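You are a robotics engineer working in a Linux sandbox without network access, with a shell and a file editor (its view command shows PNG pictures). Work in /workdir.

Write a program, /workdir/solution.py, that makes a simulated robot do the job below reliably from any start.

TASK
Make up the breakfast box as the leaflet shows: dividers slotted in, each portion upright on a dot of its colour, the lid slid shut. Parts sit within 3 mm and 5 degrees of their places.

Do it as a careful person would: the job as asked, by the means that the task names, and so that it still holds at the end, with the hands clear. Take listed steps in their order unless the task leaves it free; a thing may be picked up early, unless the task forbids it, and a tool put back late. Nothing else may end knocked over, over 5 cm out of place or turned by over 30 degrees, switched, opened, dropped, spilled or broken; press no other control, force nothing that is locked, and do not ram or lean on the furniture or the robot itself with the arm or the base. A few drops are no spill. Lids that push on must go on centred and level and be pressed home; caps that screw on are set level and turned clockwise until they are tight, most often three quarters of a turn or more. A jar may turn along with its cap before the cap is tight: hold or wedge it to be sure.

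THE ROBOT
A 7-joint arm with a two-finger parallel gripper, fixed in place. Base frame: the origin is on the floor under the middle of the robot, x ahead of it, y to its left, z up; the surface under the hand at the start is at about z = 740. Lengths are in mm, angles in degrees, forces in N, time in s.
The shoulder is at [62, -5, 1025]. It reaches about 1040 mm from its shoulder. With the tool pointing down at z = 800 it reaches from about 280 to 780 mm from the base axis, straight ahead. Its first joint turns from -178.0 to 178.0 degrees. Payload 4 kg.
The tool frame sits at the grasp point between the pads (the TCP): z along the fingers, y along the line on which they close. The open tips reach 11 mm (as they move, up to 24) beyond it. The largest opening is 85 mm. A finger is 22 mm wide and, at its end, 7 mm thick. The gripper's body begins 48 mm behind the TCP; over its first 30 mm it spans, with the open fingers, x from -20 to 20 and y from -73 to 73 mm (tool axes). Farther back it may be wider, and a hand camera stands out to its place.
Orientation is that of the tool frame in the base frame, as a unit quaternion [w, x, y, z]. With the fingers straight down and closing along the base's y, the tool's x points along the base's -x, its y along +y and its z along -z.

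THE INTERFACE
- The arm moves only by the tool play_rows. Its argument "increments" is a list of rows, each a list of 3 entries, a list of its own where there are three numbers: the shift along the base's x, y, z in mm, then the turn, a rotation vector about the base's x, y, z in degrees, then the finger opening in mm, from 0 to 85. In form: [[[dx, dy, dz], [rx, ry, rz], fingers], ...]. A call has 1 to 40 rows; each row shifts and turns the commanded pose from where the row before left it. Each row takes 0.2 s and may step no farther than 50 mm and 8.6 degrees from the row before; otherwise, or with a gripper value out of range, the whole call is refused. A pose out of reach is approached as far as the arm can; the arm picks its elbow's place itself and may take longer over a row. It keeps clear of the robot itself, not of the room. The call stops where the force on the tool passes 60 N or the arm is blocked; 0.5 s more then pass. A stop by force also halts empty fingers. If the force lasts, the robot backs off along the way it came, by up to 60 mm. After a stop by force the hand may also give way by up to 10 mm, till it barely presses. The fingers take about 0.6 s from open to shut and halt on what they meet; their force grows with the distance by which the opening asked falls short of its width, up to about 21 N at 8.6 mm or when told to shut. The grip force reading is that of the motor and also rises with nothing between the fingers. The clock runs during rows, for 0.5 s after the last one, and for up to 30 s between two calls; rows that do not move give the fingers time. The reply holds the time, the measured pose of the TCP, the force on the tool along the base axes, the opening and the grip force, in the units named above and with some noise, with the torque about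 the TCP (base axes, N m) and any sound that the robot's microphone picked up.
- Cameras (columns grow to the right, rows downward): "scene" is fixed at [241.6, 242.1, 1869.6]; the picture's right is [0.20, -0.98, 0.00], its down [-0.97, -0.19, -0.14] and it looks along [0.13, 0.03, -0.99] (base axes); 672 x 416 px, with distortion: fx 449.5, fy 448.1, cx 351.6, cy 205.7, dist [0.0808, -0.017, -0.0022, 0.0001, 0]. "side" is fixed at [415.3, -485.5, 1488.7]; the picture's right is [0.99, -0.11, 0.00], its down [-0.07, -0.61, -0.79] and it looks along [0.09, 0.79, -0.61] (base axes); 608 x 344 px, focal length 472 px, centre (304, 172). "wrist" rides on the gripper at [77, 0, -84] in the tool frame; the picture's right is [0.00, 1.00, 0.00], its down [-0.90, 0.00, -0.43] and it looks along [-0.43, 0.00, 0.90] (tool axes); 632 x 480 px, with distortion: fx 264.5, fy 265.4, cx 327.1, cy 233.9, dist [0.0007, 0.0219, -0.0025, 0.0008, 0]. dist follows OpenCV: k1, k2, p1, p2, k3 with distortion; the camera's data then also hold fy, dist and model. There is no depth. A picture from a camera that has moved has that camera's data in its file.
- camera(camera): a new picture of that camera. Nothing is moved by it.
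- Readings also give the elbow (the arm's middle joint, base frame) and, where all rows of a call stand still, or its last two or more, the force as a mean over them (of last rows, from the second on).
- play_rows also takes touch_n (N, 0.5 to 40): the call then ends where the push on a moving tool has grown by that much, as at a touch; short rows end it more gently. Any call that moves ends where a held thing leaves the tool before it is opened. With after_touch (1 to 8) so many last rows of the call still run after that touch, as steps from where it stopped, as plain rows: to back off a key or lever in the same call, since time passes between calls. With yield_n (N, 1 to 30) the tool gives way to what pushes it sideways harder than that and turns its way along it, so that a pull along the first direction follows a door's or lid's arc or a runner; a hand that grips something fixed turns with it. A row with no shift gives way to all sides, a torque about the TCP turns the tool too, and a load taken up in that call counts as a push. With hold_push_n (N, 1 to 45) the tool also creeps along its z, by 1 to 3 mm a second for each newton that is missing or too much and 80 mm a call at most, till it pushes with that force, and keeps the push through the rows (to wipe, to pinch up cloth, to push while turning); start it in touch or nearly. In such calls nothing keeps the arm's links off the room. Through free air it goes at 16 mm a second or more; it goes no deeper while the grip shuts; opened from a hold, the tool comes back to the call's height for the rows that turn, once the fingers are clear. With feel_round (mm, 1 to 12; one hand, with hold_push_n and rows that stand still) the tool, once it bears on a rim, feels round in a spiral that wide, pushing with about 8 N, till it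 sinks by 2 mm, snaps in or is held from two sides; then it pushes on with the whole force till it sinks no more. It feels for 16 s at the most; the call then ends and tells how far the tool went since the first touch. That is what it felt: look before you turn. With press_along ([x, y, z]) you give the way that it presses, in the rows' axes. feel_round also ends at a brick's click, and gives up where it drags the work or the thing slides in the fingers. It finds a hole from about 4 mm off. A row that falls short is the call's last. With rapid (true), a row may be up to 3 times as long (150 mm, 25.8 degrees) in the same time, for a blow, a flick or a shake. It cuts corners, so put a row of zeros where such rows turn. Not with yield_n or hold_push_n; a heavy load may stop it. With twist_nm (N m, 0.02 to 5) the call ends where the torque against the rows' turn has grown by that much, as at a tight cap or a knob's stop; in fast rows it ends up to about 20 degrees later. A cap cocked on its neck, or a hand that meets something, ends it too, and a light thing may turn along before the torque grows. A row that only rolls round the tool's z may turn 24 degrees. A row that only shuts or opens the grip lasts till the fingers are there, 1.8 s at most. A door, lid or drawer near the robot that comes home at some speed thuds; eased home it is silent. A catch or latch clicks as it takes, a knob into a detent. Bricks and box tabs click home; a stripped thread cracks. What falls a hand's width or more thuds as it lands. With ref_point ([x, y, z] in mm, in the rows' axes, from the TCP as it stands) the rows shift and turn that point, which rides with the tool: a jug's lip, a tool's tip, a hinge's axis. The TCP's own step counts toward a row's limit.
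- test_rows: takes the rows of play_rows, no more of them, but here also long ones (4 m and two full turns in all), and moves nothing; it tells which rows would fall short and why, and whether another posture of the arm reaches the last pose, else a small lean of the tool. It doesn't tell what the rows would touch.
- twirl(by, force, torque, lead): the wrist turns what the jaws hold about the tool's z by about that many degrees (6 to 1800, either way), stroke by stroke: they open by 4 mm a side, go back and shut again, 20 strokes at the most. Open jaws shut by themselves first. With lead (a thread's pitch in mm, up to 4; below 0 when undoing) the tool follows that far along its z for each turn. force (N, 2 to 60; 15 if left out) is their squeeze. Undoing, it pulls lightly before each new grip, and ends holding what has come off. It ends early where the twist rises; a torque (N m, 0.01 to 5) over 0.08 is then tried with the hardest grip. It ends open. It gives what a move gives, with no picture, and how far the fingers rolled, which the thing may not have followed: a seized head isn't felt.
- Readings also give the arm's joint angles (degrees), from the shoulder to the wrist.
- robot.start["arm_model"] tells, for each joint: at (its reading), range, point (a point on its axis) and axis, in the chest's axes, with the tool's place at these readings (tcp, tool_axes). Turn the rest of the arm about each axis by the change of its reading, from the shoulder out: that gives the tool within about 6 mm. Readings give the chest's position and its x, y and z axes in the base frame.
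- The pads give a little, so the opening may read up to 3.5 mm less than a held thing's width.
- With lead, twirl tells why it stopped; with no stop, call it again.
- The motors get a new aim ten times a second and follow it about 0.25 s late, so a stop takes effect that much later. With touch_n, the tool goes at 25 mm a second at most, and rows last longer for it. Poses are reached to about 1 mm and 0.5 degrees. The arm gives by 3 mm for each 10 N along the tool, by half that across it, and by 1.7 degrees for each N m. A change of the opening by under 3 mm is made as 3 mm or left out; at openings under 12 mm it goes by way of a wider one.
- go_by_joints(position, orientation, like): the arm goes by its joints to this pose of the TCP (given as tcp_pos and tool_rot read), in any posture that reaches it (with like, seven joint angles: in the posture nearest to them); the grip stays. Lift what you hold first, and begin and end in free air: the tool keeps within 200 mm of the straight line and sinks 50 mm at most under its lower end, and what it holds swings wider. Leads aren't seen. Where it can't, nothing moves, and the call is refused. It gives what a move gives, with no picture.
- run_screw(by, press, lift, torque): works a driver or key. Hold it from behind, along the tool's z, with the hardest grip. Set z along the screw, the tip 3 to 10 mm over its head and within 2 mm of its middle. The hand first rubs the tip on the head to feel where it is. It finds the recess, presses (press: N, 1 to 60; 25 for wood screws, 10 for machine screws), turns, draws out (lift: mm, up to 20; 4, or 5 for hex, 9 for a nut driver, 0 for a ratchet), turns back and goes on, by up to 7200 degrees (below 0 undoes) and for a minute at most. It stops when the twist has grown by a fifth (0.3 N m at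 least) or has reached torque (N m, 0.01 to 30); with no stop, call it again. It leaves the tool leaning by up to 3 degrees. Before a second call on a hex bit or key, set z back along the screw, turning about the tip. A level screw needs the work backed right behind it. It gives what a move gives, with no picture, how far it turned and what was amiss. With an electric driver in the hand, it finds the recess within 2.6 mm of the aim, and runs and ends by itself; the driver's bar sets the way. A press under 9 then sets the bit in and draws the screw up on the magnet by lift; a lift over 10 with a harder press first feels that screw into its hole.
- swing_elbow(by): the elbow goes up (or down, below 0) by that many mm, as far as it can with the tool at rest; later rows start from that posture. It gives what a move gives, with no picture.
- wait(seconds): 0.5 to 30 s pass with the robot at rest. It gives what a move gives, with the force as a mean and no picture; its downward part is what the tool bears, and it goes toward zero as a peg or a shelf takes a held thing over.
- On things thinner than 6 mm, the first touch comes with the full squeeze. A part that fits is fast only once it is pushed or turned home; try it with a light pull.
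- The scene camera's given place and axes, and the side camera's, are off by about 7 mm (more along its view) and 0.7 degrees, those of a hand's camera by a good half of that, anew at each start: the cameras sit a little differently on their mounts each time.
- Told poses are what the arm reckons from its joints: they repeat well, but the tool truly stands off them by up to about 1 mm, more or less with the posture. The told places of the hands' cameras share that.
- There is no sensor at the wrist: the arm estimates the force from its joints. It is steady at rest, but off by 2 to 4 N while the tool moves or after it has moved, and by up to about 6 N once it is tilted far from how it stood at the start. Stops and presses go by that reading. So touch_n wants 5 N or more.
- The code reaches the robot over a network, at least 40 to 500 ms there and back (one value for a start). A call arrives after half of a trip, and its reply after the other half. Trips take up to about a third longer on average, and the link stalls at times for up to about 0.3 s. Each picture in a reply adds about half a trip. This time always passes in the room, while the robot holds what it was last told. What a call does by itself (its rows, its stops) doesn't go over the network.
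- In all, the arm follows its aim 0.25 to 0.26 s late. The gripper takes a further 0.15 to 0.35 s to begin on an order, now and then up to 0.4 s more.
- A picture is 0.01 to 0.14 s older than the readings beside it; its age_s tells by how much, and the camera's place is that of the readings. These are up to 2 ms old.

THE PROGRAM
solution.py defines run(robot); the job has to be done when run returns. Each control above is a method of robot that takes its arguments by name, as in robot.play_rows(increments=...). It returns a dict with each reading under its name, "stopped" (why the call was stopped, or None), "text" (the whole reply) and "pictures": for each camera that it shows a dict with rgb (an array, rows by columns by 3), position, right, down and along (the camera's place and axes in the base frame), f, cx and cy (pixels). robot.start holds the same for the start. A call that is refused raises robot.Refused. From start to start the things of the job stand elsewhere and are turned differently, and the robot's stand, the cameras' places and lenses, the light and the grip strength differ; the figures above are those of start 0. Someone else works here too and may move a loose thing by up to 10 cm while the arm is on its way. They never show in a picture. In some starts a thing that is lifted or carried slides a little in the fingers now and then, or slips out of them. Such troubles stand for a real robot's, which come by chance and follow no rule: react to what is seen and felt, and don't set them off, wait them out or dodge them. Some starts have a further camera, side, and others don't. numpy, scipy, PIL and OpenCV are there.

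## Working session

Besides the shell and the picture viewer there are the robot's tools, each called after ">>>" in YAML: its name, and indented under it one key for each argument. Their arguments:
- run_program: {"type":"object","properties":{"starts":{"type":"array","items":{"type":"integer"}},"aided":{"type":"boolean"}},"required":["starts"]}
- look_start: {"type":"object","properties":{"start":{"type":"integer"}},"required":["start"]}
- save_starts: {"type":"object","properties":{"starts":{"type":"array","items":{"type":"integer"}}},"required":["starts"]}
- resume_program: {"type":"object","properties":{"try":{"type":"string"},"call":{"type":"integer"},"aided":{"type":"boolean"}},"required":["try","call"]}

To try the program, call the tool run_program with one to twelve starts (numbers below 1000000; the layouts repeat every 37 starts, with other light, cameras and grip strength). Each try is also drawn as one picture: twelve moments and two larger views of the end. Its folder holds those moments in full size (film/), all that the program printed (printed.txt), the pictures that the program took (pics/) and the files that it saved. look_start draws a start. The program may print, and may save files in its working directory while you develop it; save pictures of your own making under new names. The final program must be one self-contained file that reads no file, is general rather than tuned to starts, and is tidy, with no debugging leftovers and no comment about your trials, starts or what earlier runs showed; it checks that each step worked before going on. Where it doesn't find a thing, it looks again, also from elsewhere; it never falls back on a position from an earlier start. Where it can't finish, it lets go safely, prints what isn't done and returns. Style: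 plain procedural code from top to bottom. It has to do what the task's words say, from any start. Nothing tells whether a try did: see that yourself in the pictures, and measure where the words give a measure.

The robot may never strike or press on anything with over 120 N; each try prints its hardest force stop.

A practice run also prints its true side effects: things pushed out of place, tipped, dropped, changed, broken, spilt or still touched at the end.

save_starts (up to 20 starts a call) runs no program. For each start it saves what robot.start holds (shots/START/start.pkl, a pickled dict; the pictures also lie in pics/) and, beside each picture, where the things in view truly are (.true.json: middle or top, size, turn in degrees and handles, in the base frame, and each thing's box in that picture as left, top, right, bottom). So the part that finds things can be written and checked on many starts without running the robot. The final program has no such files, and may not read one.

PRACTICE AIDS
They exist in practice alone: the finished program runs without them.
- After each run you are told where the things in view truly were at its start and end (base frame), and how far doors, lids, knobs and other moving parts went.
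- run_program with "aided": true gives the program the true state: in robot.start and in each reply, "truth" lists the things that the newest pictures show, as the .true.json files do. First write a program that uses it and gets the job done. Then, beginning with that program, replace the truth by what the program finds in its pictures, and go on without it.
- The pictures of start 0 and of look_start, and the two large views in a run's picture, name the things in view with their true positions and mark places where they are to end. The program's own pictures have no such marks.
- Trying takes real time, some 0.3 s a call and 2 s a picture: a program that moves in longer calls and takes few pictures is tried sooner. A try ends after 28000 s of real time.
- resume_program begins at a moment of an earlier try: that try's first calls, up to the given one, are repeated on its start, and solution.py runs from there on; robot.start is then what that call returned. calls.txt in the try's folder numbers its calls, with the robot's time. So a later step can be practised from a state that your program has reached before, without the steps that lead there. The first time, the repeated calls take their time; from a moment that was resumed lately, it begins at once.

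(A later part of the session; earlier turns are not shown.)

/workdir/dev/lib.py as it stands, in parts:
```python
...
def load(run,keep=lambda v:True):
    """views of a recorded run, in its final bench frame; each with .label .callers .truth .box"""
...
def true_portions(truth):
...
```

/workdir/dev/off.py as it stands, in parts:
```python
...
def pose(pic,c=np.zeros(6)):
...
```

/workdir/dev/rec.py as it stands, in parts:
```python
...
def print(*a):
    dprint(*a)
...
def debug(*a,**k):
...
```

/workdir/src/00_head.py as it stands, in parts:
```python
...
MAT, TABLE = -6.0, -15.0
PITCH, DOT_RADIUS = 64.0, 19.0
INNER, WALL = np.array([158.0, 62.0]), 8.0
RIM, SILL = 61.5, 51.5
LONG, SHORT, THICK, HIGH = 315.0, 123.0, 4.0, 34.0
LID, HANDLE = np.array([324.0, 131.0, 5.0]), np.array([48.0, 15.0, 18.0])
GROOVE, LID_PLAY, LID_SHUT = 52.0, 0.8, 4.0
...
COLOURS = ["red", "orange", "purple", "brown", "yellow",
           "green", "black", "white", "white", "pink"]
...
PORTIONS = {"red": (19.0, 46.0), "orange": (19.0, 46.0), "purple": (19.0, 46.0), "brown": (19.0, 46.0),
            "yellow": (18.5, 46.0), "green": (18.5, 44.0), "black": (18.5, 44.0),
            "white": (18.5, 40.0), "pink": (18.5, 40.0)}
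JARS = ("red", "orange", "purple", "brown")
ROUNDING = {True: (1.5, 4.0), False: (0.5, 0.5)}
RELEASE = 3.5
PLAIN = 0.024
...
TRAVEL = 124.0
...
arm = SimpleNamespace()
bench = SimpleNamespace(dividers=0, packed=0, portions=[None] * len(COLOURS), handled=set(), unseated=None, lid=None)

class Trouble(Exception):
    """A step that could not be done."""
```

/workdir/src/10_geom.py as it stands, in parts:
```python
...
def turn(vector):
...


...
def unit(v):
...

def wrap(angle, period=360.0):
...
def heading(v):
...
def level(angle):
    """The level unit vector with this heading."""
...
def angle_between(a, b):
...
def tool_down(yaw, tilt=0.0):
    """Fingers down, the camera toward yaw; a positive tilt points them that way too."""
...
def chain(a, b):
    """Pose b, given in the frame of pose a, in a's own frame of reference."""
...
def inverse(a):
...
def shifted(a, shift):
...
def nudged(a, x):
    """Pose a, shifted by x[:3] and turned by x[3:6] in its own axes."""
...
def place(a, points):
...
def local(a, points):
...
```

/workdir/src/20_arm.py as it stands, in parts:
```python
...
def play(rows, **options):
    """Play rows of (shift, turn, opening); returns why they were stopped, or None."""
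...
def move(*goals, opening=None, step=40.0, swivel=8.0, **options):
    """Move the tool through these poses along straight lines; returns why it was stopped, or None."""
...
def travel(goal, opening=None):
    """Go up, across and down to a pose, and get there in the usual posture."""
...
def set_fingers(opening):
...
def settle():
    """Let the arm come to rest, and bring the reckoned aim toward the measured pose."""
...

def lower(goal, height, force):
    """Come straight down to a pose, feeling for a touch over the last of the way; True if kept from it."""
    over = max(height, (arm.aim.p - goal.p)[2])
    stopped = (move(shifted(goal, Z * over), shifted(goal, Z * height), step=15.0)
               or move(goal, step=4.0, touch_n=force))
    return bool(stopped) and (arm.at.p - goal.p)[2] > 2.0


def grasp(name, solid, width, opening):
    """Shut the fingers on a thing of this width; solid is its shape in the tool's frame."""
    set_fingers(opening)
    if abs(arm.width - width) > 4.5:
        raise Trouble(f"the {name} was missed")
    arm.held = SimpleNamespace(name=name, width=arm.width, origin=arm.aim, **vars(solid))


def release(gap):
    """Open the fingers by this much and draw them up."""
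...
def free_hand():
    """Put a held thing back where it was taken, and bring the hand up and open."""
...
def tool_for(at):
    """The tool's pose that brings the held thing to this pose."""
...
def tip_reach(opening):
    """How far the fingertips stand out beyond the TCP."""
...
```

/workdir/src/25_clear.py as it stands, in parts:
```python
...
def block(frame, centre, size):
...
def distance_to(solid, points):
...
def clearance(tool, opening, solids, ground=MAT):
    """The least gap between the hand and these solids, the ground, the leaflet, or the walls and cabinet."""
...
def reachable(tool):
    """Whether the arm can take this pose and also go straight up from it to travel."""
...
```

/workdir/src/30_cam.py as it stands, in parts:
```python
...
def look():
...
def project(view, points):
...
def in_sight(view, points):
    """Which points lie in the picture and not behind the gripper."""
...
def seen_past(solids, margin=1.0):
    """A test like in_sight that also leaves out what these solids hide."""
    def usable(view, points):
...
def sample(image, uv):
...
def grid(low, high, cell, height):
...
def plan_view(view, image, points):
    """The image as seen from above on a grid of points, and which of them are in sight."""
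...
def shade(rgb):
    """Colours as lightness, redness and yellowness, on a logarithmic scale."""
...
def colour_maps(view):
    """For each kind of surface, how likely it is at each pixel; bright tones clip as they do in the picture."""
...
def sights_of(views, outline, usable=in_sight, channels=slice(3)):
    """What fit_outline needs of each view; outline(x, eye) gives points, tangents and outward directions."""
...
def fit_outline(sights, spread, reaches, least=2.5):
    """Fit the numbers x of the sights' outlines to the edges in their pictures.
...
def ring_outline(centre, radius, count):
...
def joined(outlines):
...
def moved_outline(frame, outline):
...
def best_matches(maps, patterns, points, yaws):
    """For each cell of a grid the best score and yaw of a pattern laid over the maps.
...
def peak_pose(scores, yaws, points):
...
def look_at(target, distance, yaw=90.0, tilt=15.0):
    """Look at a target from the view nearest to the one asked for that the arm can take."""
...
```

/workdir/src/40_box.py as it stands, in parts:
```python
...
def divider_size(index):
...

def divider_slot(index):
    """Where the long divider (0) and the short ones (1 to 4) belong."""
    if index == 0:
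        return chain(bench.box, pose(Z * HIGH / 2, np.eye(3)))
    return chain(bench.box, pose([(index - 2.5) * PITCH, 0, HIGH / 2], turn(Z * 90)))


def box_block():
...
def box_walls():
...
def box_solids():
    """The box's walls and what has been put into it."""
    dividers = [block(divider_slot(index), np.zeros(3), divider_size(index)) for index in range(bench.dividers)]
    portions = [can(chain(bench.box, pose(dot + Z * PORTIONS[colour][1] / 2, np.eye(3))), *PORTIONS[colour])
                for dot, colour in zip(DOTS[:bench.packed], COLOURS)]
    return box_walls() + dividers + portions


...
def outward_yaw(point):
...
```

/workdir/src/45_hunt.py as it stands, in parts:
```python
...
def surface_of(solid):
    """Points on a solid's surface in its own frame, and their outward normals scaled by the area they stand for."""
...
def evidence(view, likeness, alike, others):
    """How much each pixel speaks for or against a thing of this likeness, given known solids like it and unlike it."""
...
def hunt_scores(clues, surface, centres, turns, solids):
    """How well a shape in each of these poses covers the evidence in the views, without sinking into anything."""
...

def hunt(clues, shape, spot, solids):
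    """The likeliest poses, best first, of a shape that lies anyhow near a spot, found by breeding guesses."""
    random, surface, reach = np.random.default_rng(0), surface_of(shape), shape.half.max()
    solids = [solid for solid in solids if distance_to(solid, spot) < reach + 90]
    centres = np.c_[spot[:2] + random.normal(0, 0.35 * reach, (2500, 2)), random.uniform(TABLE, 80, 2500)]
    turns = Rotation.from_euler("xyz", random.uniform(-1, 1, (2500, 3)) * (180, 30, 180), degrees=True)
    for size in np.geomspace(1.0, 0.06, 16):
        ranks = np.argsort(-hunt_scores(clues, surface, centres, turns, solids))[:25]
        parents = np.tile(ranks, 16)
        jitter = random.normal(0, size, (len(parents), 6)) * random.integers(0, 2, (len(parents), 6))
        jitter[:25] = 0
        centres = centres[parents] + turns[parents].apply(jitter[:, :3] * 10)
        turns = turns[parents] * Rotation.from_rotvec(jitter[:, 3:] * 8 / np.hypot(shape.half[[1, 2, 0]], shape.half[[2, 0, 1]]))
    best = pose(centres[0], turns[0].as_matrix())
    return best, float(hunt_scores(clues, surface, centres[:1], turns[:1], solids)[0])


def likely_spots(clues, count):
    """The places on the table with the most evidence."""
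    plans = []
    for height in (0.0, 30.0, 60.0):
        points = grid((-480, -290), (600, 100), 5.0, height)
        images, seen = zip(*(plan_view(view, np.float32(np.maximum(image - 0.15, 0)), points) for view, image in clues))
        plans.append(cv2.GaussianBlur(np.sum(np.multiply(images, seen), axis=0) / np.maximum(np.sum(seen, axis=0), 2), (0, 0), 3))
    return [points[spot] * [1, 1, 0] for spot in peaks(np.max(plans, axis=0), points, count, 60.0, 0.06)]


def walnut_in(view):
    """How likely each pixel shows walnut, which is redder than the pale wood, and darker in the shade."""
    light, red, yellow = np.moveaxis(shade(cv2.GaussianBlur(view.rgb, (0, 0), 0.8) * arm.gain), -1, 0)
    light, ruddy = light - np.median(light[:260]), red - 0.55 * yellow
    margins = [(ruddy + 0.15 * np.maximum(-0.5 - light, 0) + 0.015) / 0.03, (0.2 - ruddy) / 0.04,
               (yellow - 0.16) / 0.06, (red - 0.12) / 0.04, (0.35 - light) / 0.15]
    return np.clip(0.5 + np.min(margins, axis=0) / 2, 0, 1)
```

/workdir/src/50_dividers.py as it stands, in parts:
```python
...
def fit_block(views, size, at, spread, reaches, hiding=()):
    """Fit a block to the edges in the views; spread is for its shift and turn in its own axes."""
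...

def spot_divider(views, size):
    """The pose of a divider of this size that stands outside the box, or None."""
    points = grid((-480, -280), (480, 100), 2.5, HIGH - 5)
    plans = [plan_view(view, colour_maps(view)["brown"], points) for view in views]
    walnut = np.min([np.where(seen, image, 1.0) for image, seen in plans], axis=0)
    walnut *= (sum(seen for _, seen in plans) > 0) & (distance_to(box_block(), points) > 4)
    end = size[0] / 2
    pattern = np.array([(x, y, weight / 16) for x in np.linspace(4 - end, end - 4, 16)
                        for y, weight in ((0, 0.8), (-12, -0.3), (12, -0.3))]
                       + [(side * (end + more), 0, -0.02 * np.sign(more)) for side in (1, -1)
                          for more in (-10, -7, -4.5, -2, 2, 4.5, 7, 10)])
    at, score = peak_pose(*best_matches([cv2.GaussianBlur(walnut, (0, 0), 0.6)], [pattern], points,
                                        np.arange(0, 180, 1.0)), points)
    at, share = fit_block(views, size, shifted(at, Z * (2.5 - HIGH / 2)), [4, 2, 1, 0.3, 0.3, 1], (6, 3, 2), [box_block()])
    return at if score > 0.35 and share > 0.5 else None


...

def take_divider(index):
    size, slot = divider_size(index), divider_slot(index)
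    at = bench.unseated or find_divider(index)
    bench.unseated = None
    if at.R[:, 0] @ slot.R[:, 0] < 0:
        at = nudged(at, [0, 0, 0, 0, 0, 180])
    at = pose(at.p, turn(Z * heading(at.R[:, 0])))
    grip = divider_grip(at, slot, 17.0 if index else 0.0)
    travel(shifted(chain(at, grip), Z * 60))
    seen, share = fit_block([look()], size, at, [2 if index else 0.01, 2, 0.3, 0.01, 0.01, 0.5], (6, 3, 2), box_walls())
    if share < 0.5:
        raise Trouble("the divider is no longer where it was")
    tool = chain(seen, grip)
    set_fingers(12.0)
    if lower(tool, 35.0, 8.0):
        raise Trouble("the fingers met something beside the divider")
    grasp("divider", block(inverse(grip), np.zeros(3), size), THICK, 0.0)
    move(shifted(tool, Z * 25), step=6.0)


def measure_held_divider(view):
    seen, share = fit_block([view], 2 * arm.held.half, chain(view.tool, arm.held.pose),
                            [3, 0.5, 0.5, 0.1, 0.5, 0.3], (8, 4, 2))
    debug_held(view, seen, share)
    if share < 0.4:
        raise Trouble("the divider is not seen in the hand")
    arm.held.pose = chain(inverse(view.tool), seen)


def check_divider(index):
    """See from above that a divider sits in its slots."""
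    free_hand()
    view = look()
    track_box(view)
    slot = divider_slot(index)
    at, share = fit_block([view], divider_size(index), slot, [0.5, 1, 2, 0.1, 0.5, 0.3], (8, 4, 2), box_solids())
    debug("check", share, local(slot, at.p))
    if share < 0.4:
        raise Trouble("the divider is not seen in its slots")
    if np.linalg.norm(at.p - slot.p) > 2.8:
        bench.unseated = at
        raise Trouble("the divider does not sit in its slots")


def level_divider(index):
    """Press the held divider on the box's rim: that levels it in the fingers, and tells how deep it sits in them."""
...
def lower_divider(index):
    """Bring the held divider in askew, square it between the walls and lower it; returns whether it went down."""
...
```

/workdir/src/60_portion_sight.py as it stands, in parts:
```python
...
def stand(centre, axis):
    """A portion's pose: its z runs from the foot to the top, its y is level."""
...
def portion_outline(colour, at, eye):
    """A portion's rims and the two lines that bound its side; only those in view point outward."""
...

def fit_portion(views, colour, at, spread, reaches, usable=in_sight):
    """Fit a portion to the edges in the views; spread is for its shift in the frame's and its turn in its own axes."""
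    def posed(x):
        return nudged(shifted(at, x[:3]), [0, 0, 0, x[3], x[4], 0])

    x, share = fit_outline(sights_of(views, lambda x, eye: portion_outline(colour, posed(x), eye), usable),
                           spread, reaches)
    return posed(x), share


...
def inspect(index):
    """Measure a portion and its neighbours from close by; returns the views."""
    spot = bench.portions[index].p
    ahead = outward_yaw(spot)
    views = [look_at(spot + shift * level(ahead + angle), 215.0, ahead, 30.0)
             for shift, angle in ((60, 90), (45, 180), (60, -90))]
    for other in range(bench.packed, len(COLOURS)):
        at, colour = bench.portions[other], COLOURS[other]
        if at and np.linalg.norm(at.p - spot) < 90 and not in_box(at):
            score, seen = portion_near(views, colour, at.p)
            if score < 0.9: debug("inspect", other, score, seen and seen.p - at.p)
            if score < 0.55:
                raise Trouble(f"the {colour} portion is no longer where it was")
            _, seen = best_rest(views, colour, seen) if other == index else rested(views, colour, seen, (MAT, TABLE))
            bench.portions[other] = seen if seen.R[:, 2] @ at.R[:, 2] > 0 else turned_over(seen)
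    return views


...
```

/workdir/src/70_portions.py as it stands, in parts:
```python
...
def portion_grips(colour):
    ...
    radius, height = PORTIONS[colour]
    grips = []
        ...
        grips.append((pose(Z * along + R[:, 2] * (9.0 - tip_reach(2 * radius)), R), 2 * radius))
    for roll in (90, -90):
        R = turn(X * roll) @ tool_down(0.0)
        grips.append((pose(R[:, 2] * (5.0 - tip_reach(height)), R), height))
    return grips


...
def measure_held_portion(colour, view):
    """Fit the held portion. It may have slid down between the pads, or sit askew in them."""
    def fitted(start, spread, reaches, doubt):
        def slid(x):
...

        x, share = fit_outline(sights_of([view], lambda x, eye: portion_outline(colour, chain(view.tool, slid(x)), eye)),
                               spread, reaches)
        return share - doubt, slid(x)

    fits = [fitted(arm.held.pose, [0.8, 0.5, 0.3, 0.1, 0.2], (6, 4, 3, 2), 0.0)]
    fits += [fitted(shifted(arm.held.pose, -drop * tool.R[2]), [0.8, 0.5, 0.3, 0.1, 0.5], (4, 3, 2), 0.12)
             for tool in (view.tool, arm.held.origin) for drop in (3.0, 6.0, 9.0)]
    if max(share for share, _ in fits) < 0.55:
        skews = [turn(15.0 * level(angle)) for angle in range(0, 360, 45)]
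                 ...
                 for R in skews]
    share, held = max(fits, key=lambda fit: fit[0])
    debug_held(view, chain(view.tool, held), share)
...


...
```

View /workdir/v/a.png

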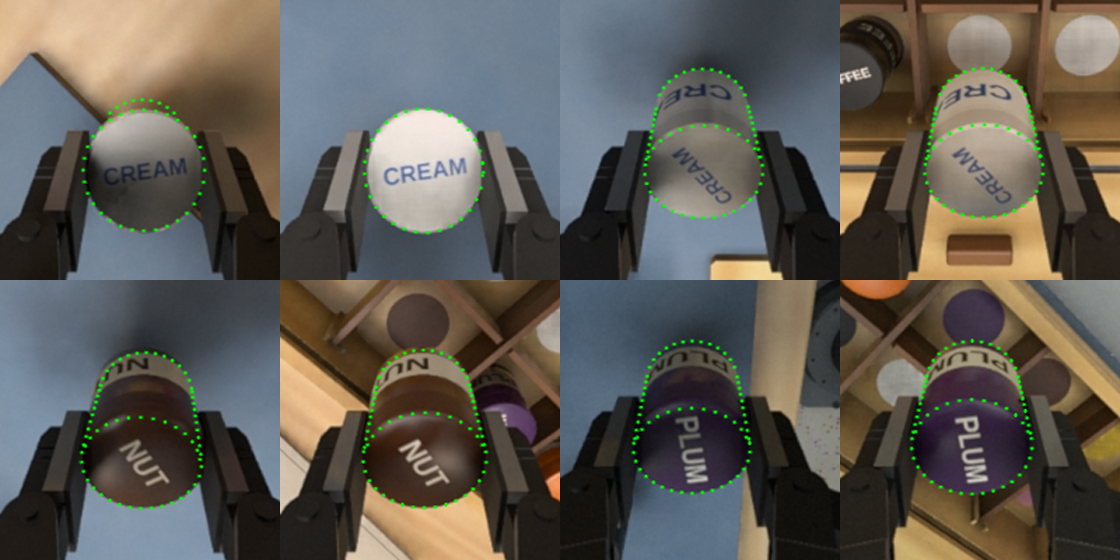

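```bash
cd /workdir && python3 - <<'E'
p='src/70_portions.py'; s=open(p).read()
a=s.index('    if max(share for share, _ in fits) < 0.55:'); b=s.index('    share, held = max(fits')
s=s[:a]+'''    axis = arm.held.pose.R[:, 2]
    if max(share for share, _ in fits) < 0.55 and abs(unit(arm.mount.p - arm.held.pose.p) @ axis) < 0.9:
        skews = [turn(15.0 * level(angle)) for angle in range(0, 360, 45)]
        askew = [fitted(chain(pose(Z * 12 - R @ Z * 12, R), arm.held.pose), [3, 1.5, 3, 4, 6], (8, 5, 3, 2), 0.2)
                 for R in skews]
        fits += [(share, held) for share, held in askew if angle_between(held.R[:, 2], axis) > 8]
'''+s[b:]
s=s.replace('''    for roll in (90, -90):
        R = turn(X * roll) @ tool_down(0.0)
''','''    grips.append((pose(Z * (HIGH + 1 - height / 2 + tip_reach(2 * radius)), tool_down(0.0)), 2 * radius))
    for roll in (90, -90):
        R = turn(X * roll) @ tool_down(0.0)
''') if False else s
open(p,'w').write(s)
E
(python3 dev/t46.py 030_start58 030_start68 > /tmp/a.txt 2>&1 &) ; python3 dev/t46.py 030_start54 030_start71; sleep 5; cat /tmp/a.txt
```

```text
  held 2 0.49 [ 0.9   0.26 -0.54] 0
  held 2 0.58 [-1.05  0.29  2.92] 0
  held 3 0.52 [1.89 0.14 1.3 ] 0
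  held 3 0.51 [ 1.37 -0.1   1.96] 0
  held 3 0.45 [-0.49 -0.01  1.9 ] 0
  held 8 0.5 [-0.19 -0.45  0.6 ] 0
  held 9 0.55 [-0.94  0.12  1.04] 0
  held 9 0.51 [-0.9  -0.91  0.79] 0
030_start54 0:0.71/0.7 1:0.71/0.5 2:0.68/0.3 3:0.70/1.0(miss 2.7) 3:0.60/0.7 4:0.75/0.6 5:0.69/0.9 6:0.70/0.3 7:0.66/1.1 8:0.70/0.5 9:0.76/0.7
  held 0 0.53 [-0.13  0.13  1.12] 0
  held 0 0.56 [-0.7   0.2   0.61] 0
  held 3 0.42 [ 2.87  0.4  -1.4 ] 0
  held 3 0.47 [ 2.68 -0.59 -1.08] 0
  held 3 0.51 [-0.6   0.19  1.03] 0
  held 3 0.51 [-0.88  0.64  0.99] 0
  held 5 0.49 [ 0.18 -0.11  0.64] 0
  held 7 0.56 [-3.2   0.15  2.38] 0
  held 7 0.35 [-3.73  0.33  1.79] 0
030_start71 0:0.56/1.2 1:0.71/0.5 2:0.69/0.8 3:0.63/0.4(miss 3.0) 3:0.64/0.9 4:0.68/1.0 5:0.81/0.1 6:0.75/0.4 7:0.67/0.6 8:0.66/1.0 9:0.75/0.3
  held 2 0.5 [ 1.02 -0.84  0.56] 0
  held 4 0.53 [0.04 0.9  0.7 ] 18
030_start58 0:0.74/0.8 1:0.73/0.6 2:0.64/0.8 3:0.71/1.0 4:0.73/0.6(miss 12.2)
  held 2 0.51 [-0.27  0.46  1.21] 0
  held 4 0.52 [ 0.21 -0.19  0.  ] 16
  held 4 0.51 [-1.3  -0.57  1.87] 17
030_start68 0:0.79/0.4 1:0.79/0.4 2:0.71/0.5 3:0.67/0.5 4:0.77/0.4(miss 10.5) 5:0.84/1.0 6:0.73/0.6 7:0.73/0.7 8:0.75/0.6 9:0.76/0.3
```

```bash
cd /workdir && cat > dev/t48.py <<'E'
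exec(open('/workdir/dev/lib.py').read())
H=np.arange(-23,23.1,1.0); acc={}
for r in ('030_start71','030_start56','030_start51'):
    V=load(r,lambda v:v.label[:1]=='p' and 'inspect' in v.callers)
    for v in V:
        if v.rgb is None: continue
        for c,p,a,rad,h,t in true_portions(v.truth):
            if t>1 or np.linalg.norm(p-v.camera.p)>260 or distance_to(box_block(),p)<0: continue
            at,share=fit_portion([v],c,stand(p,Z),[0.5,0.5,0.01,0.01,0.01],(2,2))
            eye=local(at,v.camera.p)
            if abs(unit(eye)[2])>0.85 or share<0.6: continue
            arc=[rad*level(heading(eye)+angle) for angle in np.arange(-40,40.1,2.0)]
            side=place(at,arc+H[:,None,None]*Z)
            if not in_sight(v,side).all(): continue
            l=np.percentile(shade(sample(v.rgb,project(v,side)))[...,0],70,axis=1); acc.setdefault(c,[]).append(l-np.median(l))
print(' '*10,' '.join(f'{h:3.0f}' for h in H))
for c,a in acc.items(): print(f'{c:7s}{len(a):3d}',' '.join(f'{x*10:3.0f}' for x in np.median(a,0)))
E
python3 dev/t48.py
```

```text
           -23 -22 -21 -20 -19 -18 -17 -16 -15 -14 -13 -12 -11 -10  -9  -8  -7  -6  -5  -4  -3  -2  -1   0   1   2   3   4   5   6   7   8   9  10  11  12  13  14  15  16  17  18  19  20  21  22  23
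brown    1   2   2   1   0  -1  -2  -2  -0   3   6   7   7   6   5   5   5   6   5   5   5   5   6   7   8   7   4   0  -2  -2  -2  -2  -2  -2  -2  -2  -3  -3  -3  -3  -3  -3  -3  -3  -3  -3  -0   3
black    3   5   5   3   0  -1  -2  -2  -2  -3  -3  -4  -4  -4  -4  -3  -1   2   5   6   6   6   6   6   5   4   1  -2  -4  -4  -4  -4  -3  -2  -1  -0   0   0   0   0   0   0  -0   0   1   3   7  10
pink     4  -1  -1  -1  -2  -2  -2  -2  -2  -1  -1  -1  -0  -0  -0   0  -0  -0  -1  -1  -1  -1  -1  -1  -1  -1  -0   0   1   1   1   1   1   1   1   1   1   1   1   1   1   1   3   6   8   9  10  10
green    1   4   3   2   0  -1  -2  -2  -2  -1  -1  -1  -2  -0  -0   0   1   2   3   3   2   2   1   1   1   1   1   0  -0  -0  -0  -1  -1  -0  -0   0  -0  -1  -0  -0  -0  -0   0   1   3   5   7   9
yellow   3   0   0   0   0   0  -0  -0  -1  -1  -1  -1  -1  -1  -0  -0  -0  -0  -1  -2  -2  -2  -1  -1  -2  -1  -0  -0  -0   0   0   0   0   0   0   0   1   1   0   0   0   0   0   0   0   1   4   5
```

```bash
cd /workdir && python3 - <<'E'
p='src/60_portion_sight.py'; s=open(p).read()
s=s.replace('''def fit_portion(views''','''def label_outline(colour, at, eye):
    """The two edges of a jar's label; only the parts that face the eye point outward."""
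    points, tangents, outward = ring_outline(np.zeros(3), PORTIONS[colour][0], 32)
    shown = np.sum(outward * unit(local(at, eye) - points), axis=1) > 0.25
    return moved_outline(at, joined([(points + Z * height, tangents, np.outer(shown, Z * np.sign(height)))
                                     for height in LABEL_EDGES]))


def fit_portion(views''',1)
open(p,'w').write(s)
p='src/00_head.py'; s=open(p).read()
s=s.replace('RELEASE = 3.5','LABEL_EDGES = (-14.5, 3.3)\nRELEASE = 3.5'); open(p,'w').write(s)
p='src/70_portions.py'; s=open(p).read()
s=s.replace('''        x, share = fit_outline(sights_of([view], lambda x, eye: portion_outline(colour, chain(view.tool, slid(x)), eye)),
                               spread, reaches)
''','''        def outline(x, eye):
            return joined([part(colour, chain(view.tool, slid(x)), eye) for part in parts])

        x, share = fit_outline(sights_of([view], outline), spread, reaches)
''').replace('''    fits = [fitted(arm.held.pose, [0.8''','''    parts = [portion_outline, label_outline] if colour in JARS else [portion_outline]
    fits = [fitted(arm.held.pose, [0.8''')
open(p,'w').write(s)
E
cat > dev/t49.py <<'E'
exec(open('/workdir/dev/lib.py').read())
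D=[]
for r in sys.argv[1:]:
    V=load(r,lambda v:v.label in('p0','p1','p2','p3') and v.callers[1]=='put_portion')
    for v in V:
        if v.rgb is not None and v.held and COLOURS[int(v.label[1:])] in v.held.name: D.append((r,v,arm.mount))
for edges in ((),(-14.5,3.3),(-14,3.8),(-15,2.8),(-14,2.8)):
    LABEL_EDGES=edges or (-14.5,3.3); E=[]
    if not edges: keep=label_outline; label_outline=lambda c,a,e: tuple(np.zeros((0,3)) for _ in range(3))
    else: label_outline=keep
    for r,v,arm.mount in D:
        i=int(v.label[1:]); T=[p for c,p,a,_,_,t in true_portions_of(r,v) if c==COLOURS[i]] if False else None
        arm.base=v.base; T=[p for c,p,a,_,_,t in true_portions(v.truth) if c==COLOURS[i]]
        arm.held=SimpleNamespace(**vars(v.held)); S=[]
        def debug_held(view,seen,share): S.append(share)
        measure_held_portion(COLOURS[i],v); at=chain(v.tool,arm.held.pose)
        E.append([*((T[0]-at.p)@v.tool.R),S[0]])
    E=np.array(E); print(edges,len(E),E.mean(0),E.std(0),np.abs(E).max(0),E[:,3].min())
E
(python3 dev/t49.py 030_start58 030_start68 030_start56 > /tmp/a.txt 2>&1 &) ; python3 dev/t49.py 030_start54 030_start71 030_start51; sleep 15; cat /tmp/a.txt
```

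```text
() 41 [ 0.29 -0.14  0.29  0.64] [0.95 0.46 1.01 0.1 ] [2.87 1.53 2.92 0.82] 0.41846153846153844
(-14.5, 3.3) 41 [-0.01 -0.13  0.4   0.69] [0.78 0.46 0.96 0.08] [1.8  1.14 2.92 0.86] 0.5070422535211268
(-14, 3.8) 41 [-0.07 -0.14  0.41  0.66] [0.75 0.48 0.94 0.08] [1.96 1.17 2.92 0.82] 0.4520547945205479
(-15, 2.8) 41 [-0.01 -0.14  0.51  0.69] [0.8  0.44 1.26 0.1 ] [1.96 1.16 6.01 0.86] 0.46730158730158733
(-14, 2.8) 41 [-0.07 -0.13  0.41  0.72] [0.74 0.46 0.93 0.08] [1.72 1.16 2.92 0.86] 0.5
() 34 [-0.09 -0.08  0.13  0.66] [0.57 0.4  0.74 0.09] [1.11 0.84 2.22 0.82] 0.4782608695652174
(-14.5, 3.3) 34 [-0.1  -0.08  0.1   0.69] [0.64 0.37 0.96 0.09] [1.93 0.84 4.53 0.83] 0.48273972602739723
(-14, 3.8) 34 [-0.23 -0.1   0.22  0.66] [0.58 0.36 0.67 0.07] [1.36 0.82 2.22 0.82] 0.47619047619047616
(-15, 2.8) 34 [-0.13 -0.08  0.2   0.71] [0.56 0.37 0.7  0.11] [1.04 0.83 2.26 0.82] 0.4603174603174603
(-14, 2.8) 34 [-0.24 -0.1   0.21  0.73] [0.55 0.35 0.69 0.06] [1.11 0.79 2.25 0.83] 0.5833333333333334
```

```bash
cd /workdir && sed -i 's/LABEL_EDGES = (-14.5, 3.3)/LABEL_EDGES = (-14.0, 2.8)/' src/00_head.py && grep -n "Trouble" runs/030_start60/debug.txt runs/030_start42/debug.txt; grep -v "^s. check" runs/030_start60/debug.txt | head -20; head -3 runs/031_start60/calls.txt; tail -3 runs/031_start60/calls.txt; cat runs/031_start60/printed.txt | head; grep -n "left the tool\|stopped" runs/030_start60/calls.txt | head -20;  sed -n 1,5p runs/030_start60/calls.txt
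```

```text
runs/030_start60/debug.txt:5:Trouble: the divider slipped out of the fingers
runs/030_start60/debug.txt:6:Trouble: the divider is no longer where it was
runs/030_start60/debug.txt:8:Trouble: the divider slipped out of the fingers
runs/030_start60/debug.txt:13:Trouble: the divider slipped out of the fingers
runs/030_start60/debug.txt:15:Trouble: the divider slipped out of the fingers
runs/030_start60/debug.txt:17:Trouble: the divider is no longer where it was
runs/030_start60/debug.txt:18:Trouble: the divider is no longer where it was
runs/030_start60/debug.txt:19:Trouble: the divider is no longer where it was
runs/030_start60/debug.txt:20:Trouble: the divider is no longer where it was
runs/030_start60/debug.txt:21:Trouble: the divider is no longer where it was
runs/030_start42/debug.txt:4:Trouble: the divider slipped out of the fingers
runs/030_start42/debug.txt:7:Trouble: no divider was found
runs/030_start42/debug.txt:8:Trouble: no divider was found
runs/030_start42/debug.txt:9:Trouble: no divider was found
runs/030_start42/debug.txt:10:Trouble: no divider was found
runs/030_start42/debug.txt:11:Trouble: no divider was found
cali lag 5.5 [-27.1  31.7 -17.7] [  0.4  -2.1 -13.9] [-0.4 -1.6 -0.3]
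cali unwind it fell short [175.3, -47.0, 94.3, 96.7, 59.2, 68.6, -28.3]
cali lag 7.6 [ 17.7 -52.5  34.3] [-2.4  9.3  0.6] [-1.3 -1.3 -1.2]
   STOP s0 66.8 play_rows stopped in row 5: the held thing left the tool; the commande [ -1. -99.  68.]
Trouble: the divider slipped out of the fingers
Trouble: the divider is no longer where it was
   STOP s0 108.1 play_rows stopped in row 5: the held thing left the tool; the commande [ -3. -99.  68.]
Trouble: the divider slipped out of the fingers
   STOP s3 263.8 play_rows stopped in row 5: the held thing left the tool; the commande [-269.  -90.   62.]
Trouble: the divider slipped out of the fingers
   STOP s3 290.8 play_rows stopped in row 8: the held thing left the tool; the commande [-115.  -48.  123.]
Trouble: the divider slipped out of the fingers
Trouble: the divider is no longer where it was
Trouble: the divider is no longer where it was
Trouble: the divider is no longer where it was
Trouble: the divider is no longer where it was
Trouble: the divider is no longer where it was
Not done: short divider 4, the red portion, the orange portion, the purple portion, the brown portion, the yellow portion, the green portion, the black portion, the white portion, the white portion, the pink portion, the lid
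box [-58.2  -4.9   0. ] 6.8 stra 220.3,-162.7; marm 301.7,-7.2; plum 149.5,-189.0; nut  386.0,-147.0; bisc 416.1,-75.1 TILT 90; gree 399.9,-203.5 TILT 90; grou 177.4,24.8; crea 286.3,-206.2; crea 200.0,-47.7; suga 265.2,-85.5; lid [   4.7 -197.4    5. ]
box at [-0.1  0.3  0.4] -0.0 cpu 16
1 5.5 s play_rows
2 6.3 s play_rows
3 7.6 s play_rows
42 69.3 s play_rows
43 70.2 s play_rows
44 71.0 s play_rows
65.0 798.4 4.1 16.4 [-0.7, 3.4, 1.3] [406.0, 420.0, 770.0] 
65.9 803.9 4.1 16.5 [-1.3, 1.9, 1.2] [405.0, 420.0, 776.0] 
66.7 808.2 4.1 16.0 [-0.9, 0.8, 0.9] [406.0, 420.0, 780.0] 
67.6 813.9 4.8 0.1 [-1.7, 1.1, 0.0] [406.0, 420.0, 775.0] 
68.4 818.1 0.0 15.7 [0.1, 0.7, 0.0] [405.0, 420.0, 770.0] stopped in row 1: the held thing left the tool; th
69.3 823.0 0.0 15.5 [-0.8, 0.6, -0.3] [405.0, 420.0, 770.0] 
70.2 828.1 0.0 16.6 [-0.3, 1.5, -0.1] [405.0, 420.0, 770.0] 
71.0 833.1 0.0 16.6 [-0.8, 0.8, -0.6] [405.0, 420.0, 770.0] 
1 5.5 s play_rows
2 6.3 s play_rows
3 7.6 s play_rows
4 8.6 s swing_elbow
5 15.5 s go_by_joints
```

```bash
cd /workdir && cp -r src src_bak2 && python3 - <<'E'
p='src/45_hunt.py'; s=open(p).read()
a=s.index('def hunt(clues'); b=s.index('def likely_spots')
s=s[:a]+'''def hunt(clues, shape, guess, solids):
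    """The likeliest pose of a shape that lies anyhow near a guess, and its score; found by breeding guesses."""
    random, surface, reach = np.random.default_rng(0), surface_of(shape), shape.half.max()
    solids = [solid for solid in solids if distance_to(solid, guess.p) < reach + 90]
    centres = np.c_[guess.p[:2] + random.normal(0, 0.35 * reach, (2500, 2)), random.uniform(TABLE, 80, 2500)]
    turns = Rotation.from_euler("xyz", random.uniform(-1, 1, (2500, 3)) * (180, 30, 180), degrees=True)
    centres[:100] = guess.p + random.normal(0, 2, (100, 3))
    turns[:100] = Rotation.from_matrix([guess.R] * 100)
    levers = np.hypot(shape.half[[1, 2, 0]], shape.half[[2, 0, 1]])
    for size in np.geomspace(1.0, 0.06, 16):
        parents = np.tile(np.argsort(-hunt_scores(clues, surface, centres, turns, solids))[:25], 16)
        jitter = random.normal(0, size, (len(parents), 6)) * random.integers(0, 2, (len(parents), 6))
        jitter[:25] = 0
        centres = centres[parents] + turns[parents].apply(jitter[:, :3] * 10)
        turns = turns[parents] * Rotation.from_rotvec(jitter[:, 3:] * 8 / levers)
    return pose(centres[0], turns[0].as_matrix()), float(hunt_scores(clues, surface, centres[:1], turns[:1], solids)[0])


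'''+s[b:]
s=s.replace('''def walnut_in(view):''','''def views_round(spot, distance):
    """Three views of a spot from different sides."""
    ahead = outward_yaw(spot)
    return [look_at(spot + distance * shift * level(ahead + angle), distance, ahead, 30.0)
            for shift, angle in ((0.28, 90), (0.21, 180), (0.28, -90))]


def sightings(shape, likeness, last, alike, others):
    """Look for a fallen thing, first where it last was; yields each likely pose with close views of it."""
    def best_in(views, guess):
        clues = [(view, evidence(view, likeness(view), alike, others)) for view in views]
        guesses = [guess] + [pose(spot, guess.R) for spot in likely_spots(clues, 3)]
        return max((hunt(clues, shape, guess, alike + others) for guess in guesses), key=lambda found: found[1])

    for spot in (last.p * [1, 1, 0], bench.box.p, (-280, -120, 0), (0, -180, 0), (280, -100, 0)):
        at, score = best_in(views_round(np.array(spot, float), 320.0), last)
        debug("far", at.p, score)
        if score > 0.3:
            views = views_round(at.p, 170.0 + 0.7 * shape.half.max())
            at, score = best_in(views, at)
            debug("near", at.p, score)
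            if score > 0.5:
                yield at, views


def walnut_in(view):''')
open(p,'w').write(s)

p='src/60_portion_sight.py'; s=open(p).read()
s=s.replace('''    ahead = outward_yaw(spot)
    views = [look_at(spot + shift * level(ahead + angle), 215.0, ahead, 30.0)
             for shift, angle in ((60, 90), (45, 180), (60, -90))]
''','''    views = views_round(spot, 215.0)
''')
open(p,'w').write(s)

p='src/00_head.py'; s=open(p).read()
s=s.replace('''bench = SimpleNamespace(dividers=0, packed=0, portions=[None] * len(COLOURS), handled=set(), unseated=None, lid=None)''',
'''bench = SimpleNamespace(racks=[], racked=[], astray=None, dividers=0, packed=0, portions=[None] * len(COLOURS),
                        handled=set(), lid=None)''')
s=s.replace('''LID, HANDLE =''','''LONG_RACK, SHORT_RACK = (180.0, 28.0, 14.0), (75.0, 42.0, 14.0)
LID, HANDLE =''')
open(p,'w').write(s)

p='src/20_arm.py'; s=open(p).read()
a=s.index('def lower('); b=s.index('def grasp(')
s=s[:a]+'''def lower(goal, height, force, way=Z):
    """Come down to a pose, at last against this way and feeling for a touch; True if kept from it."""
    near = shifted(goal, way * height)
    stopped = (move(shifted(near, Z * max(0.0, (arm.aim.p - near.p)[2])), near, step=15.0)
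               or move(goal, step=4.0, touch_n=force))
    return bool(stopped) and (arm.at.p - goal.p) @ way > 2.0


'''+s[b:]
open(p,'w').write(s)

p='src/40_box.py'; s=open(p).read()
s=s.replace('''def divider_slot(index):''','''def plate(at, index):
    return block(at, np.zeros(3), divider_size(index))


def divider_slot(index):''')
s=s.replace("[block(divider_slot(index), np.zeros(3), divider_size(index)) for index","[plate(divider_slot(index), index) for index")
open(p,'w').write(s)

p='src/50_dividers.py'; s=open(p).read()
a=s.index('def spot_divider('); b=s.index('def measure_held_divider')
s=s[:a]+'''def spot_dividers(views, index):
    """The poses of the dividers of this kind that stand outside the box, the nearest to it first."""
    points = grid((-480, -280), (480, 100), 2.5, HIGH - 5)
    plans = [plan_view(view, colour_maps(view)["brown"], points) for view in views]
    walnut = np.min([np.where(seen, image, 1.0) for image, seen in plans], axis=0)
    walnut *= (sum(seen for _, seen in plans) > 0) & (distance_to(box_block(), points) > 4)
    size = divider_size(index)
    end = size[0] / 2
    pattern = np.array([(x, y, weight / 16) for x in np.linspace(4 - end, end - 4, 16)
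                        for y, weight in ((0, 0.8), (-12, -0.3), (12, -0.3))]
                       + [(side * (end + more), 0, -0.02 * np.sign(more)) for side in (1, -1)
                          for more in (-10, -7, -4.5, -2, 2, 4.5, 7, 10)])
    scores, yaws = best_matches([cv2.GaussianBlur(walnut, (0, 0), 0.6)], [pattern], points, np.arange(0, 180, 1.0))
    found = []
    for _ in range(5 - bench.dividers if index else 1):
        at, score = peak_pose(scores, yaws, points)
        scores[distance_to(plate(at, index), points) < 25] = 0
        at, share = fit_block(views, size, shifted(at, Z * (2.5 - HIGH / 2)), [4, 2, 1, 0.3, 0.3, 1], (6, 3, 2), [box_block()])
        found += [at] * bool(score > 0.35 and share > 0.5)
    return sorted(found, key=lambda at: np.linalg.norm(at.p - bench.box.p))


def find_divider(index):
    """The pose of the next divider in its rack; also notes the racks and the other dividers in them."""
    racks = [(0, -110), (-290, -70)]
    for x, y in [racks[index > 0], racks[index == 0], (280, -100), (-200, -180), racks[index > 0]]:
        views = [look_at((x - 20, y - 20, 20), 300.0, 90.0, 18.0), look_at((x + 20, y, 20), 270.0, 70.0, 15.0)]
        found = spot_dividers(views, index)
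        if found:
            size = SHORT_RACK if index else LONG_RACK
            bench.racks += [block(at, Z * (MAT + size[2] / 2 - at.p[2]), size) for at in found
                            if all(distance_to(rack, at.p) > 15 for rack in bench.racks)]
            bench.racked = found[1:]
            return found[0]
    raise Trouble("no divider was found")


def divider_obstacles():
    return box_solids() + bench.racks + [plate(at, 1) for at in bench.racked]


def ground_under(solid):
    """The level of the mat, or of the table where the solid reaches lower than that."""
    return TABLE if solid.pose.p[2] - np.abs(solid.pose.R[2]) @ solid.half < MAT - 4 else MAT


def face_hold(at, index, solids):
    """A way to take a divider by its faces, from its top edge, or None.

    One that lies too flat for the hand is rolled up about its foot as the fingers close.
    """
    slot, ground = divider_slot(index), ground_under(plate(at, index))
    for roll in (0.0, 15.0, 25.0, 35.0, 45.0):
        foot = nudged(at, [0, 0, -HIGH / 2, -roll * np.sign(at.R[2, 1]), 0, 0])
        rolled = nudged(foot, [0, 0, HIGH / 2, 0, 0, 0])
        opening = round(12 + 2 * HIGH * math.sin(math.radians(roll)))
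        least = math.ceil(8 + HIGH * (1 - math.cos(math.radians(roll))) + tip_reach(THICK) - tip_reach(opening))
        asides = (17.0, 30.0) if index else (0.0, 20.0, -20.0)
        for aside, tilt, yaw in itertools.product(asides, range(0, 45, 5), (0.0, 180.0)) if rolled.R[2, 2] > 0.5 else ():
            R = tool_down(yaw, tilt)
            for depth in range(max(18, least), least - 1, -1):
                grip = pose(Z * (HIGH / 2 - depth + 11 * abs(R[0, 2])) - aside * level(yaw) - R[:, 2] * tip_reach(THICK), R)
                tool, puts = chain(rolled, grip), [chain(nudged(slot, [0, 0, 0, 0, 0, spin]), grip) for spin in (0, 180)]
                if not reachable(tool):
                    break
                if (all(clearance(shifted(tool, rolled.R[:, 2] * back), opening, solids, ground) > 2.5 for back in (0, 15, 30))
                        and any(reachable(put) and clearance(put, 12.0, box_walls()) > 2.5 for put in puts)):
                    return SimpleNamespace(grip=grip, tool=tool, opening=opening, way=rolled.R[:, 2])
    return None


def take_by_faces(at, index, hold):
    """Take a divider, and bring it upright."""
    travel(shifted(hold.tool, hold.way * 30 + Z * 30), opening=85.0)
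    seen, share = fit_block([look()], divider_size(index), at, [2 if index else 0.01, 2 * at.R[2, 2] + 0.1, 0.3, 0.01, 0.01, 0.5],
                            (6, 3, 2), box_walls())
    debug("hover", share, local(at, seen.p))
    if share < 0.45:
        raise Trouble("the divider is no longer where it was")
    tool = chain(seen, chain(inverse(at), hold.tool))
    set_fingers(hold.opening)
    if lower(tool, 32.0, 8.0, hold.way):
        raise Trouble("the fingers met something beside the divider")
    bench.astray = at
    grasp("divider", plate(inverse(hold.grip), index), THICK, 0.0)
    move(shifted(tool, Z * 25), step=6.0)
    if hold.way[2] < 0.99:
        high = shifted(chain(arm.aim, arm.held.pose), Z * max(0.0, TRAVEL - arm.aim.p[2]))
        move(tool_for(high), tool_for(pose(high.p, turn(Z * heading(high.R[:, 0])))), step=15.0, swivel=5.0)
    put = tool_for(divider_slot(index))
    if not reachable(put) or clearance(put, 12.0, box_walls()) < 2.5:
        arm.held.pose = nudged(arm.held.pose, [0, 0, 0, 0, 0, 180])


'''+s[b:]
s=s.replace('''    if np.linalg.norm(at.p - slot.p) > 2.8:
        bench.unseated = at
''','''    if np.linalg.norm(at.p - slot.p) > 2.8:
''')
s=s.replace('''    take_divider(index)
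    for _ in range(4):
        if lower_divider(index):
            release(10.0)
            check_divider(index)
            bench.dividers += 1
''','''    if bench.astray:
        recover_divider(index)
    else:
        take_divider(index)
    for _ in range(4):
        if lower_divider(index):
            release(10.0)
            bench.astray = divider_slot(index)
            check_divider(index)
            bench.astray, bench.dividers = None, index + 1
''')
s=s.replace('''def measure_held_divider''','''def take_divider(index):
    at = find_divider(index)
    at = pose(at.p, turn(Z * (heading(divider_slot(index).R[:, 0]) + wrap(heading(at.R[:, 0]) - heading(divider_slot(index).R[:, 0]), 180.0))))
    hold = face_hold(at, index, divider_obstacles())
    if not hold:
        raise Trouble("the divider is out of reach")
    take_by_faces(at, index, hold)


def measure_held_divider''')
open(p,'w').write(s)
E
cat > src/55_fallen.py <<'E'
# ------------------------------------------------ a divider that has fallen

def notch_contrast(views, at, index, usable):
    """How plainly the notches show where a divider in this pose has them: a short one's below, the long one's above."""
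    places = [0.0] if index else PITCH * np.arange(-1.5, 2)
    heights = np.arange(4.0, 15.0, 2.0) * (-1 if index else 1)
    contrasts = [0.0]
    for view, along in itertools.product(views, places):
        eye = unit(local(at, view.camera.p) - X * along)
        points = place(at, [[(along + aside, 0, height) for aside in np.arange(-7.0, 7.1)] for height in heights])
        if abs(eye[1]) > 0.25 and usable(view, points).all():
            tones = shade(sample(view.rgb, project(view, points))).mean(axis=0)
            contrasts.append(np.linalg.norm(tones[5:10] - tones[[0, 1, -2, -1]].mean(axis=0), axis=1).max())
    return float(np.mean(contrasts))


def find_astray(index):
    """The pose of the divider that is neither in its rack as it was, nor in the hand, nor in its slots."""
    alike, others = box_solids()[4:] + [plate(at, 1) for at in bench.racked], box_walls() + bench.racks
    for at, views in sightings(plate(bench.astray, index), walnut_in, bench.astray, alike, others):
        at, share = fit_block(views, divider_size(index), at, [3, 3, 3, 8, 3, 3], (5, 3, 2, 2), alike + box_walls())
        ways = [at, nudged(at, [0, 0, 0, 180, 0, 0])]
        debug("fit", at.p, share, "rise", math.degrees(math.asin(at.R[2, 2])), [notch_contrast(views, way, index, seen_past(alike + others)) for way in ways])
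        if share > 0.5:
            return max(ways, key=lambda way: notch_contrast(views, way, index, seen_past(alike + others))
                       + 0.04 * way.R[2, 2] ** 3)
    bench.astray = None
    raise Trouble("the fallen divider was not found")


def edge_holds(at, index, solids):
    """The tool's poses on a lying divider with which it is taken by its two long edges."""
    down = -np.sign(at.R[2, 1]) * Y
    for aside, tilt, side in itertools.product((0, 20, -20, 40, -40), (0, 10, 20, -10), (1, -1)):
        R = np.array([np.cross(side * Z, down), side * Z, down]).T @ turn(Y * tilt)
        tip = X * aside + down * (THICK / 2 - 11 * abs(R[1, 0]))
        grip = pose(tip - R[:, 2] * tip_reach(HIGH), R)
        tool = chain(at, grip)
        if (tool.R[2, 2] < -0.7 and reachable(tool)
                and all(clearance(shifted(tool, -tool.R[:, 2] * back), HIGH + 8, solids, TABLE - 5) > 0.5 for back in (2, 15, 30))):
            yield grip


def rim_rests(index):
    """The poses in which a divider lies safely across the box's rim, the steadiest first."""
    half = divider_size(index)[0] / 2
    along = np.arange(-half + 4, half - 3, 3.0)
    rests = []
    for angle in range(0, 360, 15):
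        R = np.array([level(angle), -Z, level(angle + 90)]).T * [1, 1, 1]
        centres = place(bench.box, grid(-INNER, INNER, 8.0, RIM + THICK / 2).reshape(-1, 3))
        points = centres[:, None, None] + along[:, None] * R[:, 0] + np.array([-10, 10])[:, None, None] * R[:, 2]
        borne = np.min([distance_to(wall, points - Z * THICK) for wall in box_walls()[:3]], axis=0) < 0
        span = np.minimum(np.max(borne * along, axis=2), np.max(borne * -along, axis=2)).min(axis=1)
        rests += [(width, pose(centre, R)) for width, centre, ends in zip(span, centres, points)
                  if width > 25 and ends[..., 1].max() < 85]
    return [rest for _, rest in sorted(rests, key=lambda rest: -rest[0])]


def plan_rest(at, index, solids):
    """An edge grip on a lying divider and a place on the rim where it can then be taken by its faces, or None."""
    grips = list(itertools.islice(edge_holds(at, index, solids), 6))
    for rest in rim_rests(index) if grips else ():
        if rest.R[2, 1] * at.R[2, 1] < 0:
            rest = nudged(rest, [0, 0, 0, 0, 0, 180])
        fitting = [grip for grip in grips if reachable(chain(rest, grip))
                   and clearance(shifted(chain(rest, grip), Z), HIGH + 8, solids) > 0]
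        if fitting and all(face_hold(shifted(rest, shift), index, solids) for shift in (0 * X, 4 * X, -4 * X, 4 * Y, -4 * Y)):
            return fitting[0], rest
    return None


def lay_on_rim(at, index, grip, rest):
    """Take a lying divider by its long edges, and lay it across the box's rim."""
    tool = chain(at, grip)
    back = -tool.R[:, 2]
    travel(shifted(tool, back * 30 + Z * 30), opening=HIGH + 8)
    lower(shifted(tool, -2.0 * back), 25.0, 6.0, back)
    settle()
    debug("edge", (arm.at.p - tool.p) @ back, arm.force)
    if (arm.at.p - tool.p) @ back > 3.5:
        raise Trouble("the fingers met something beside the divider")
    move(shifted(arm.at, back * 0.8))
    grasp("divider", plate(inverse(grip), index), HIGH, HIGH - 10)
    move(shifted(arm.aim, Z * 25), step=6.0)
    travel(shifted(tool_for(rest), Z * 40))
    lower(shifted(tool_for(rest), -Z * 3), 15.0, 6.0)
    bench.astray = rest
    release(8.0)


def drag_plans(at, index, solids):
    """Ways to press on a divider with the shut fingers and draw it to where it lies flat with room beside it."""
    outline = place(at, surface_of(plate(at, index))[0])
    ground = bench.box.p[2] if distance_to(box_block(), at.p) < 0 else ground_under(plate(at, index))
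    flat = turn(Z * heading(at.R[:, 0])) @ turn(X * 90)
    top = at.p + Z * min(THICK / 2 / max(abs(at.R[2, 1]), 0.01), HIGH / 2)
    for length, angle in itertools.product(range(20, 200, 20), range(0, 360, 15)):
        shift = length * level(heading(at.R[:, 0]) + angle)
        goal = pose((at.p + shift) * [1, 1, 0] + Z * (ground + THICK / 2), flat)
        room = [min(distance_to(solid, outline + shift * k).min() for solid in solids) for k in np.linspace(0, 1, 9)]
        if (min(room) < min(room[0], 0) - 1.0 or goal.p[1] < -220 or not -390 < goal.p[0] < 430
                or min(distance_to(solid, place(goal, surface_of(plate(goal, index))[0])).min() for solid in solids) < 4
                or not all(any(edge_holds(shifted(goal, more), index, solids)) for more in (5 * flat[:, 2], -5 * flat[:, 2]))):
            continue
        for tilt, yaw in itertools.product((0, 15, 30), range(0, 360, 45)):
            R = tool_down(heading(at.R[:, 0]) + yaw, tilt)
            tool = pose(top - R[:, 2] * tip_reach(0.0) + Z * 11 * abs(R[2, 0]), R)
            if all(reachable(way) and clearance(way, 0.0, solids, TABLE) > 1.5
                   for way in (shifted(tool, shift * k + Z * 2) for k in np.linspace(0, 1, 6))):
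                yield tool, shift, goal


def drag(tool, shift, goal):
    travel(shifted(tool, Z * 40), opening=0.0)
    lower(shifted(tool, -Z * 15), 35.0, 6.0)
    debug("press", arm.at.p - tool.p, arm.force)
    bench.astray = goal
    play([(shift / 30, np.zeros(3), 0.0)] * 30, hold_push_n=7.0, press_along=[0.0, 0.0, -1.0])
    arm.aim = arm.at
    free_hand()


def recover_divider(index):
    """Get a fallen divider into the hand, upright and level: at once, or after laying it on the rim or drawing it free."""
    for _ in range(5):
        at, solids = find_astray(index), divider_obstacles()
        bench.astray = at
        debug_astray(at)
        hold = face_hold(at, index, solids)
        if hold:
            take_by_faces(at, index, hold)
            if hold.way[2] < 0.99:
                level_divider(index)
            return
        plan = plan_rest(at, index, solids)
        if plan:
            lay_on_rim(at, index, *plan)
            continue
        plan = next(drag_plans(at, index, solids), None)
        if not plan:
            break
        drag(*plan)
    raise Trouble("the fallen divider cannot be taken")


E
tail -c 200 src/50_dividers.py; printf '\n\n' >> src/50_dividers.py; cat dev/t38.py
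```

```text
       check_divider(index)
            bench.astray, bench.dividers = None, index + 1
            return
        level_divider(index)
    raise Trouble("the divider does not go down into its slots")
exec(open('/workdir/dev/lib.py').read())
# divider grips over all layouts
for s in range(37):
    d,things,B=shot(s); use_frame(B); bench.box=pose(np.zeros(3),np.eye(3)); out=[]
    for i,t in enumerate(things[:5]):
        at=true_pose(t); slot=divider_slot(i)
        if at.R[:,0]@slot.R[:,0]<0: at=nudged(at,[0,0,0,0,0,180])
        try:
            g=divider_grip(at,slot,17.0 if i else 0.0); tip=g.p+g.R[:,2]*tip_reach(4)
            x, y = (INNER + WALL / 2) * ((-1, 0) if i else (0, -1)); rest=pose([x,y,RIM+17],slot.R)
            out.append(f"{17-tip[2]:.0f}/{angle_between(g.R[:,2],-Z):.0f}/{reach_margin(chain(rest,g)):.0f}")
        except Trouble: out.append('X')
    print(s,*out,end=' | ')
```

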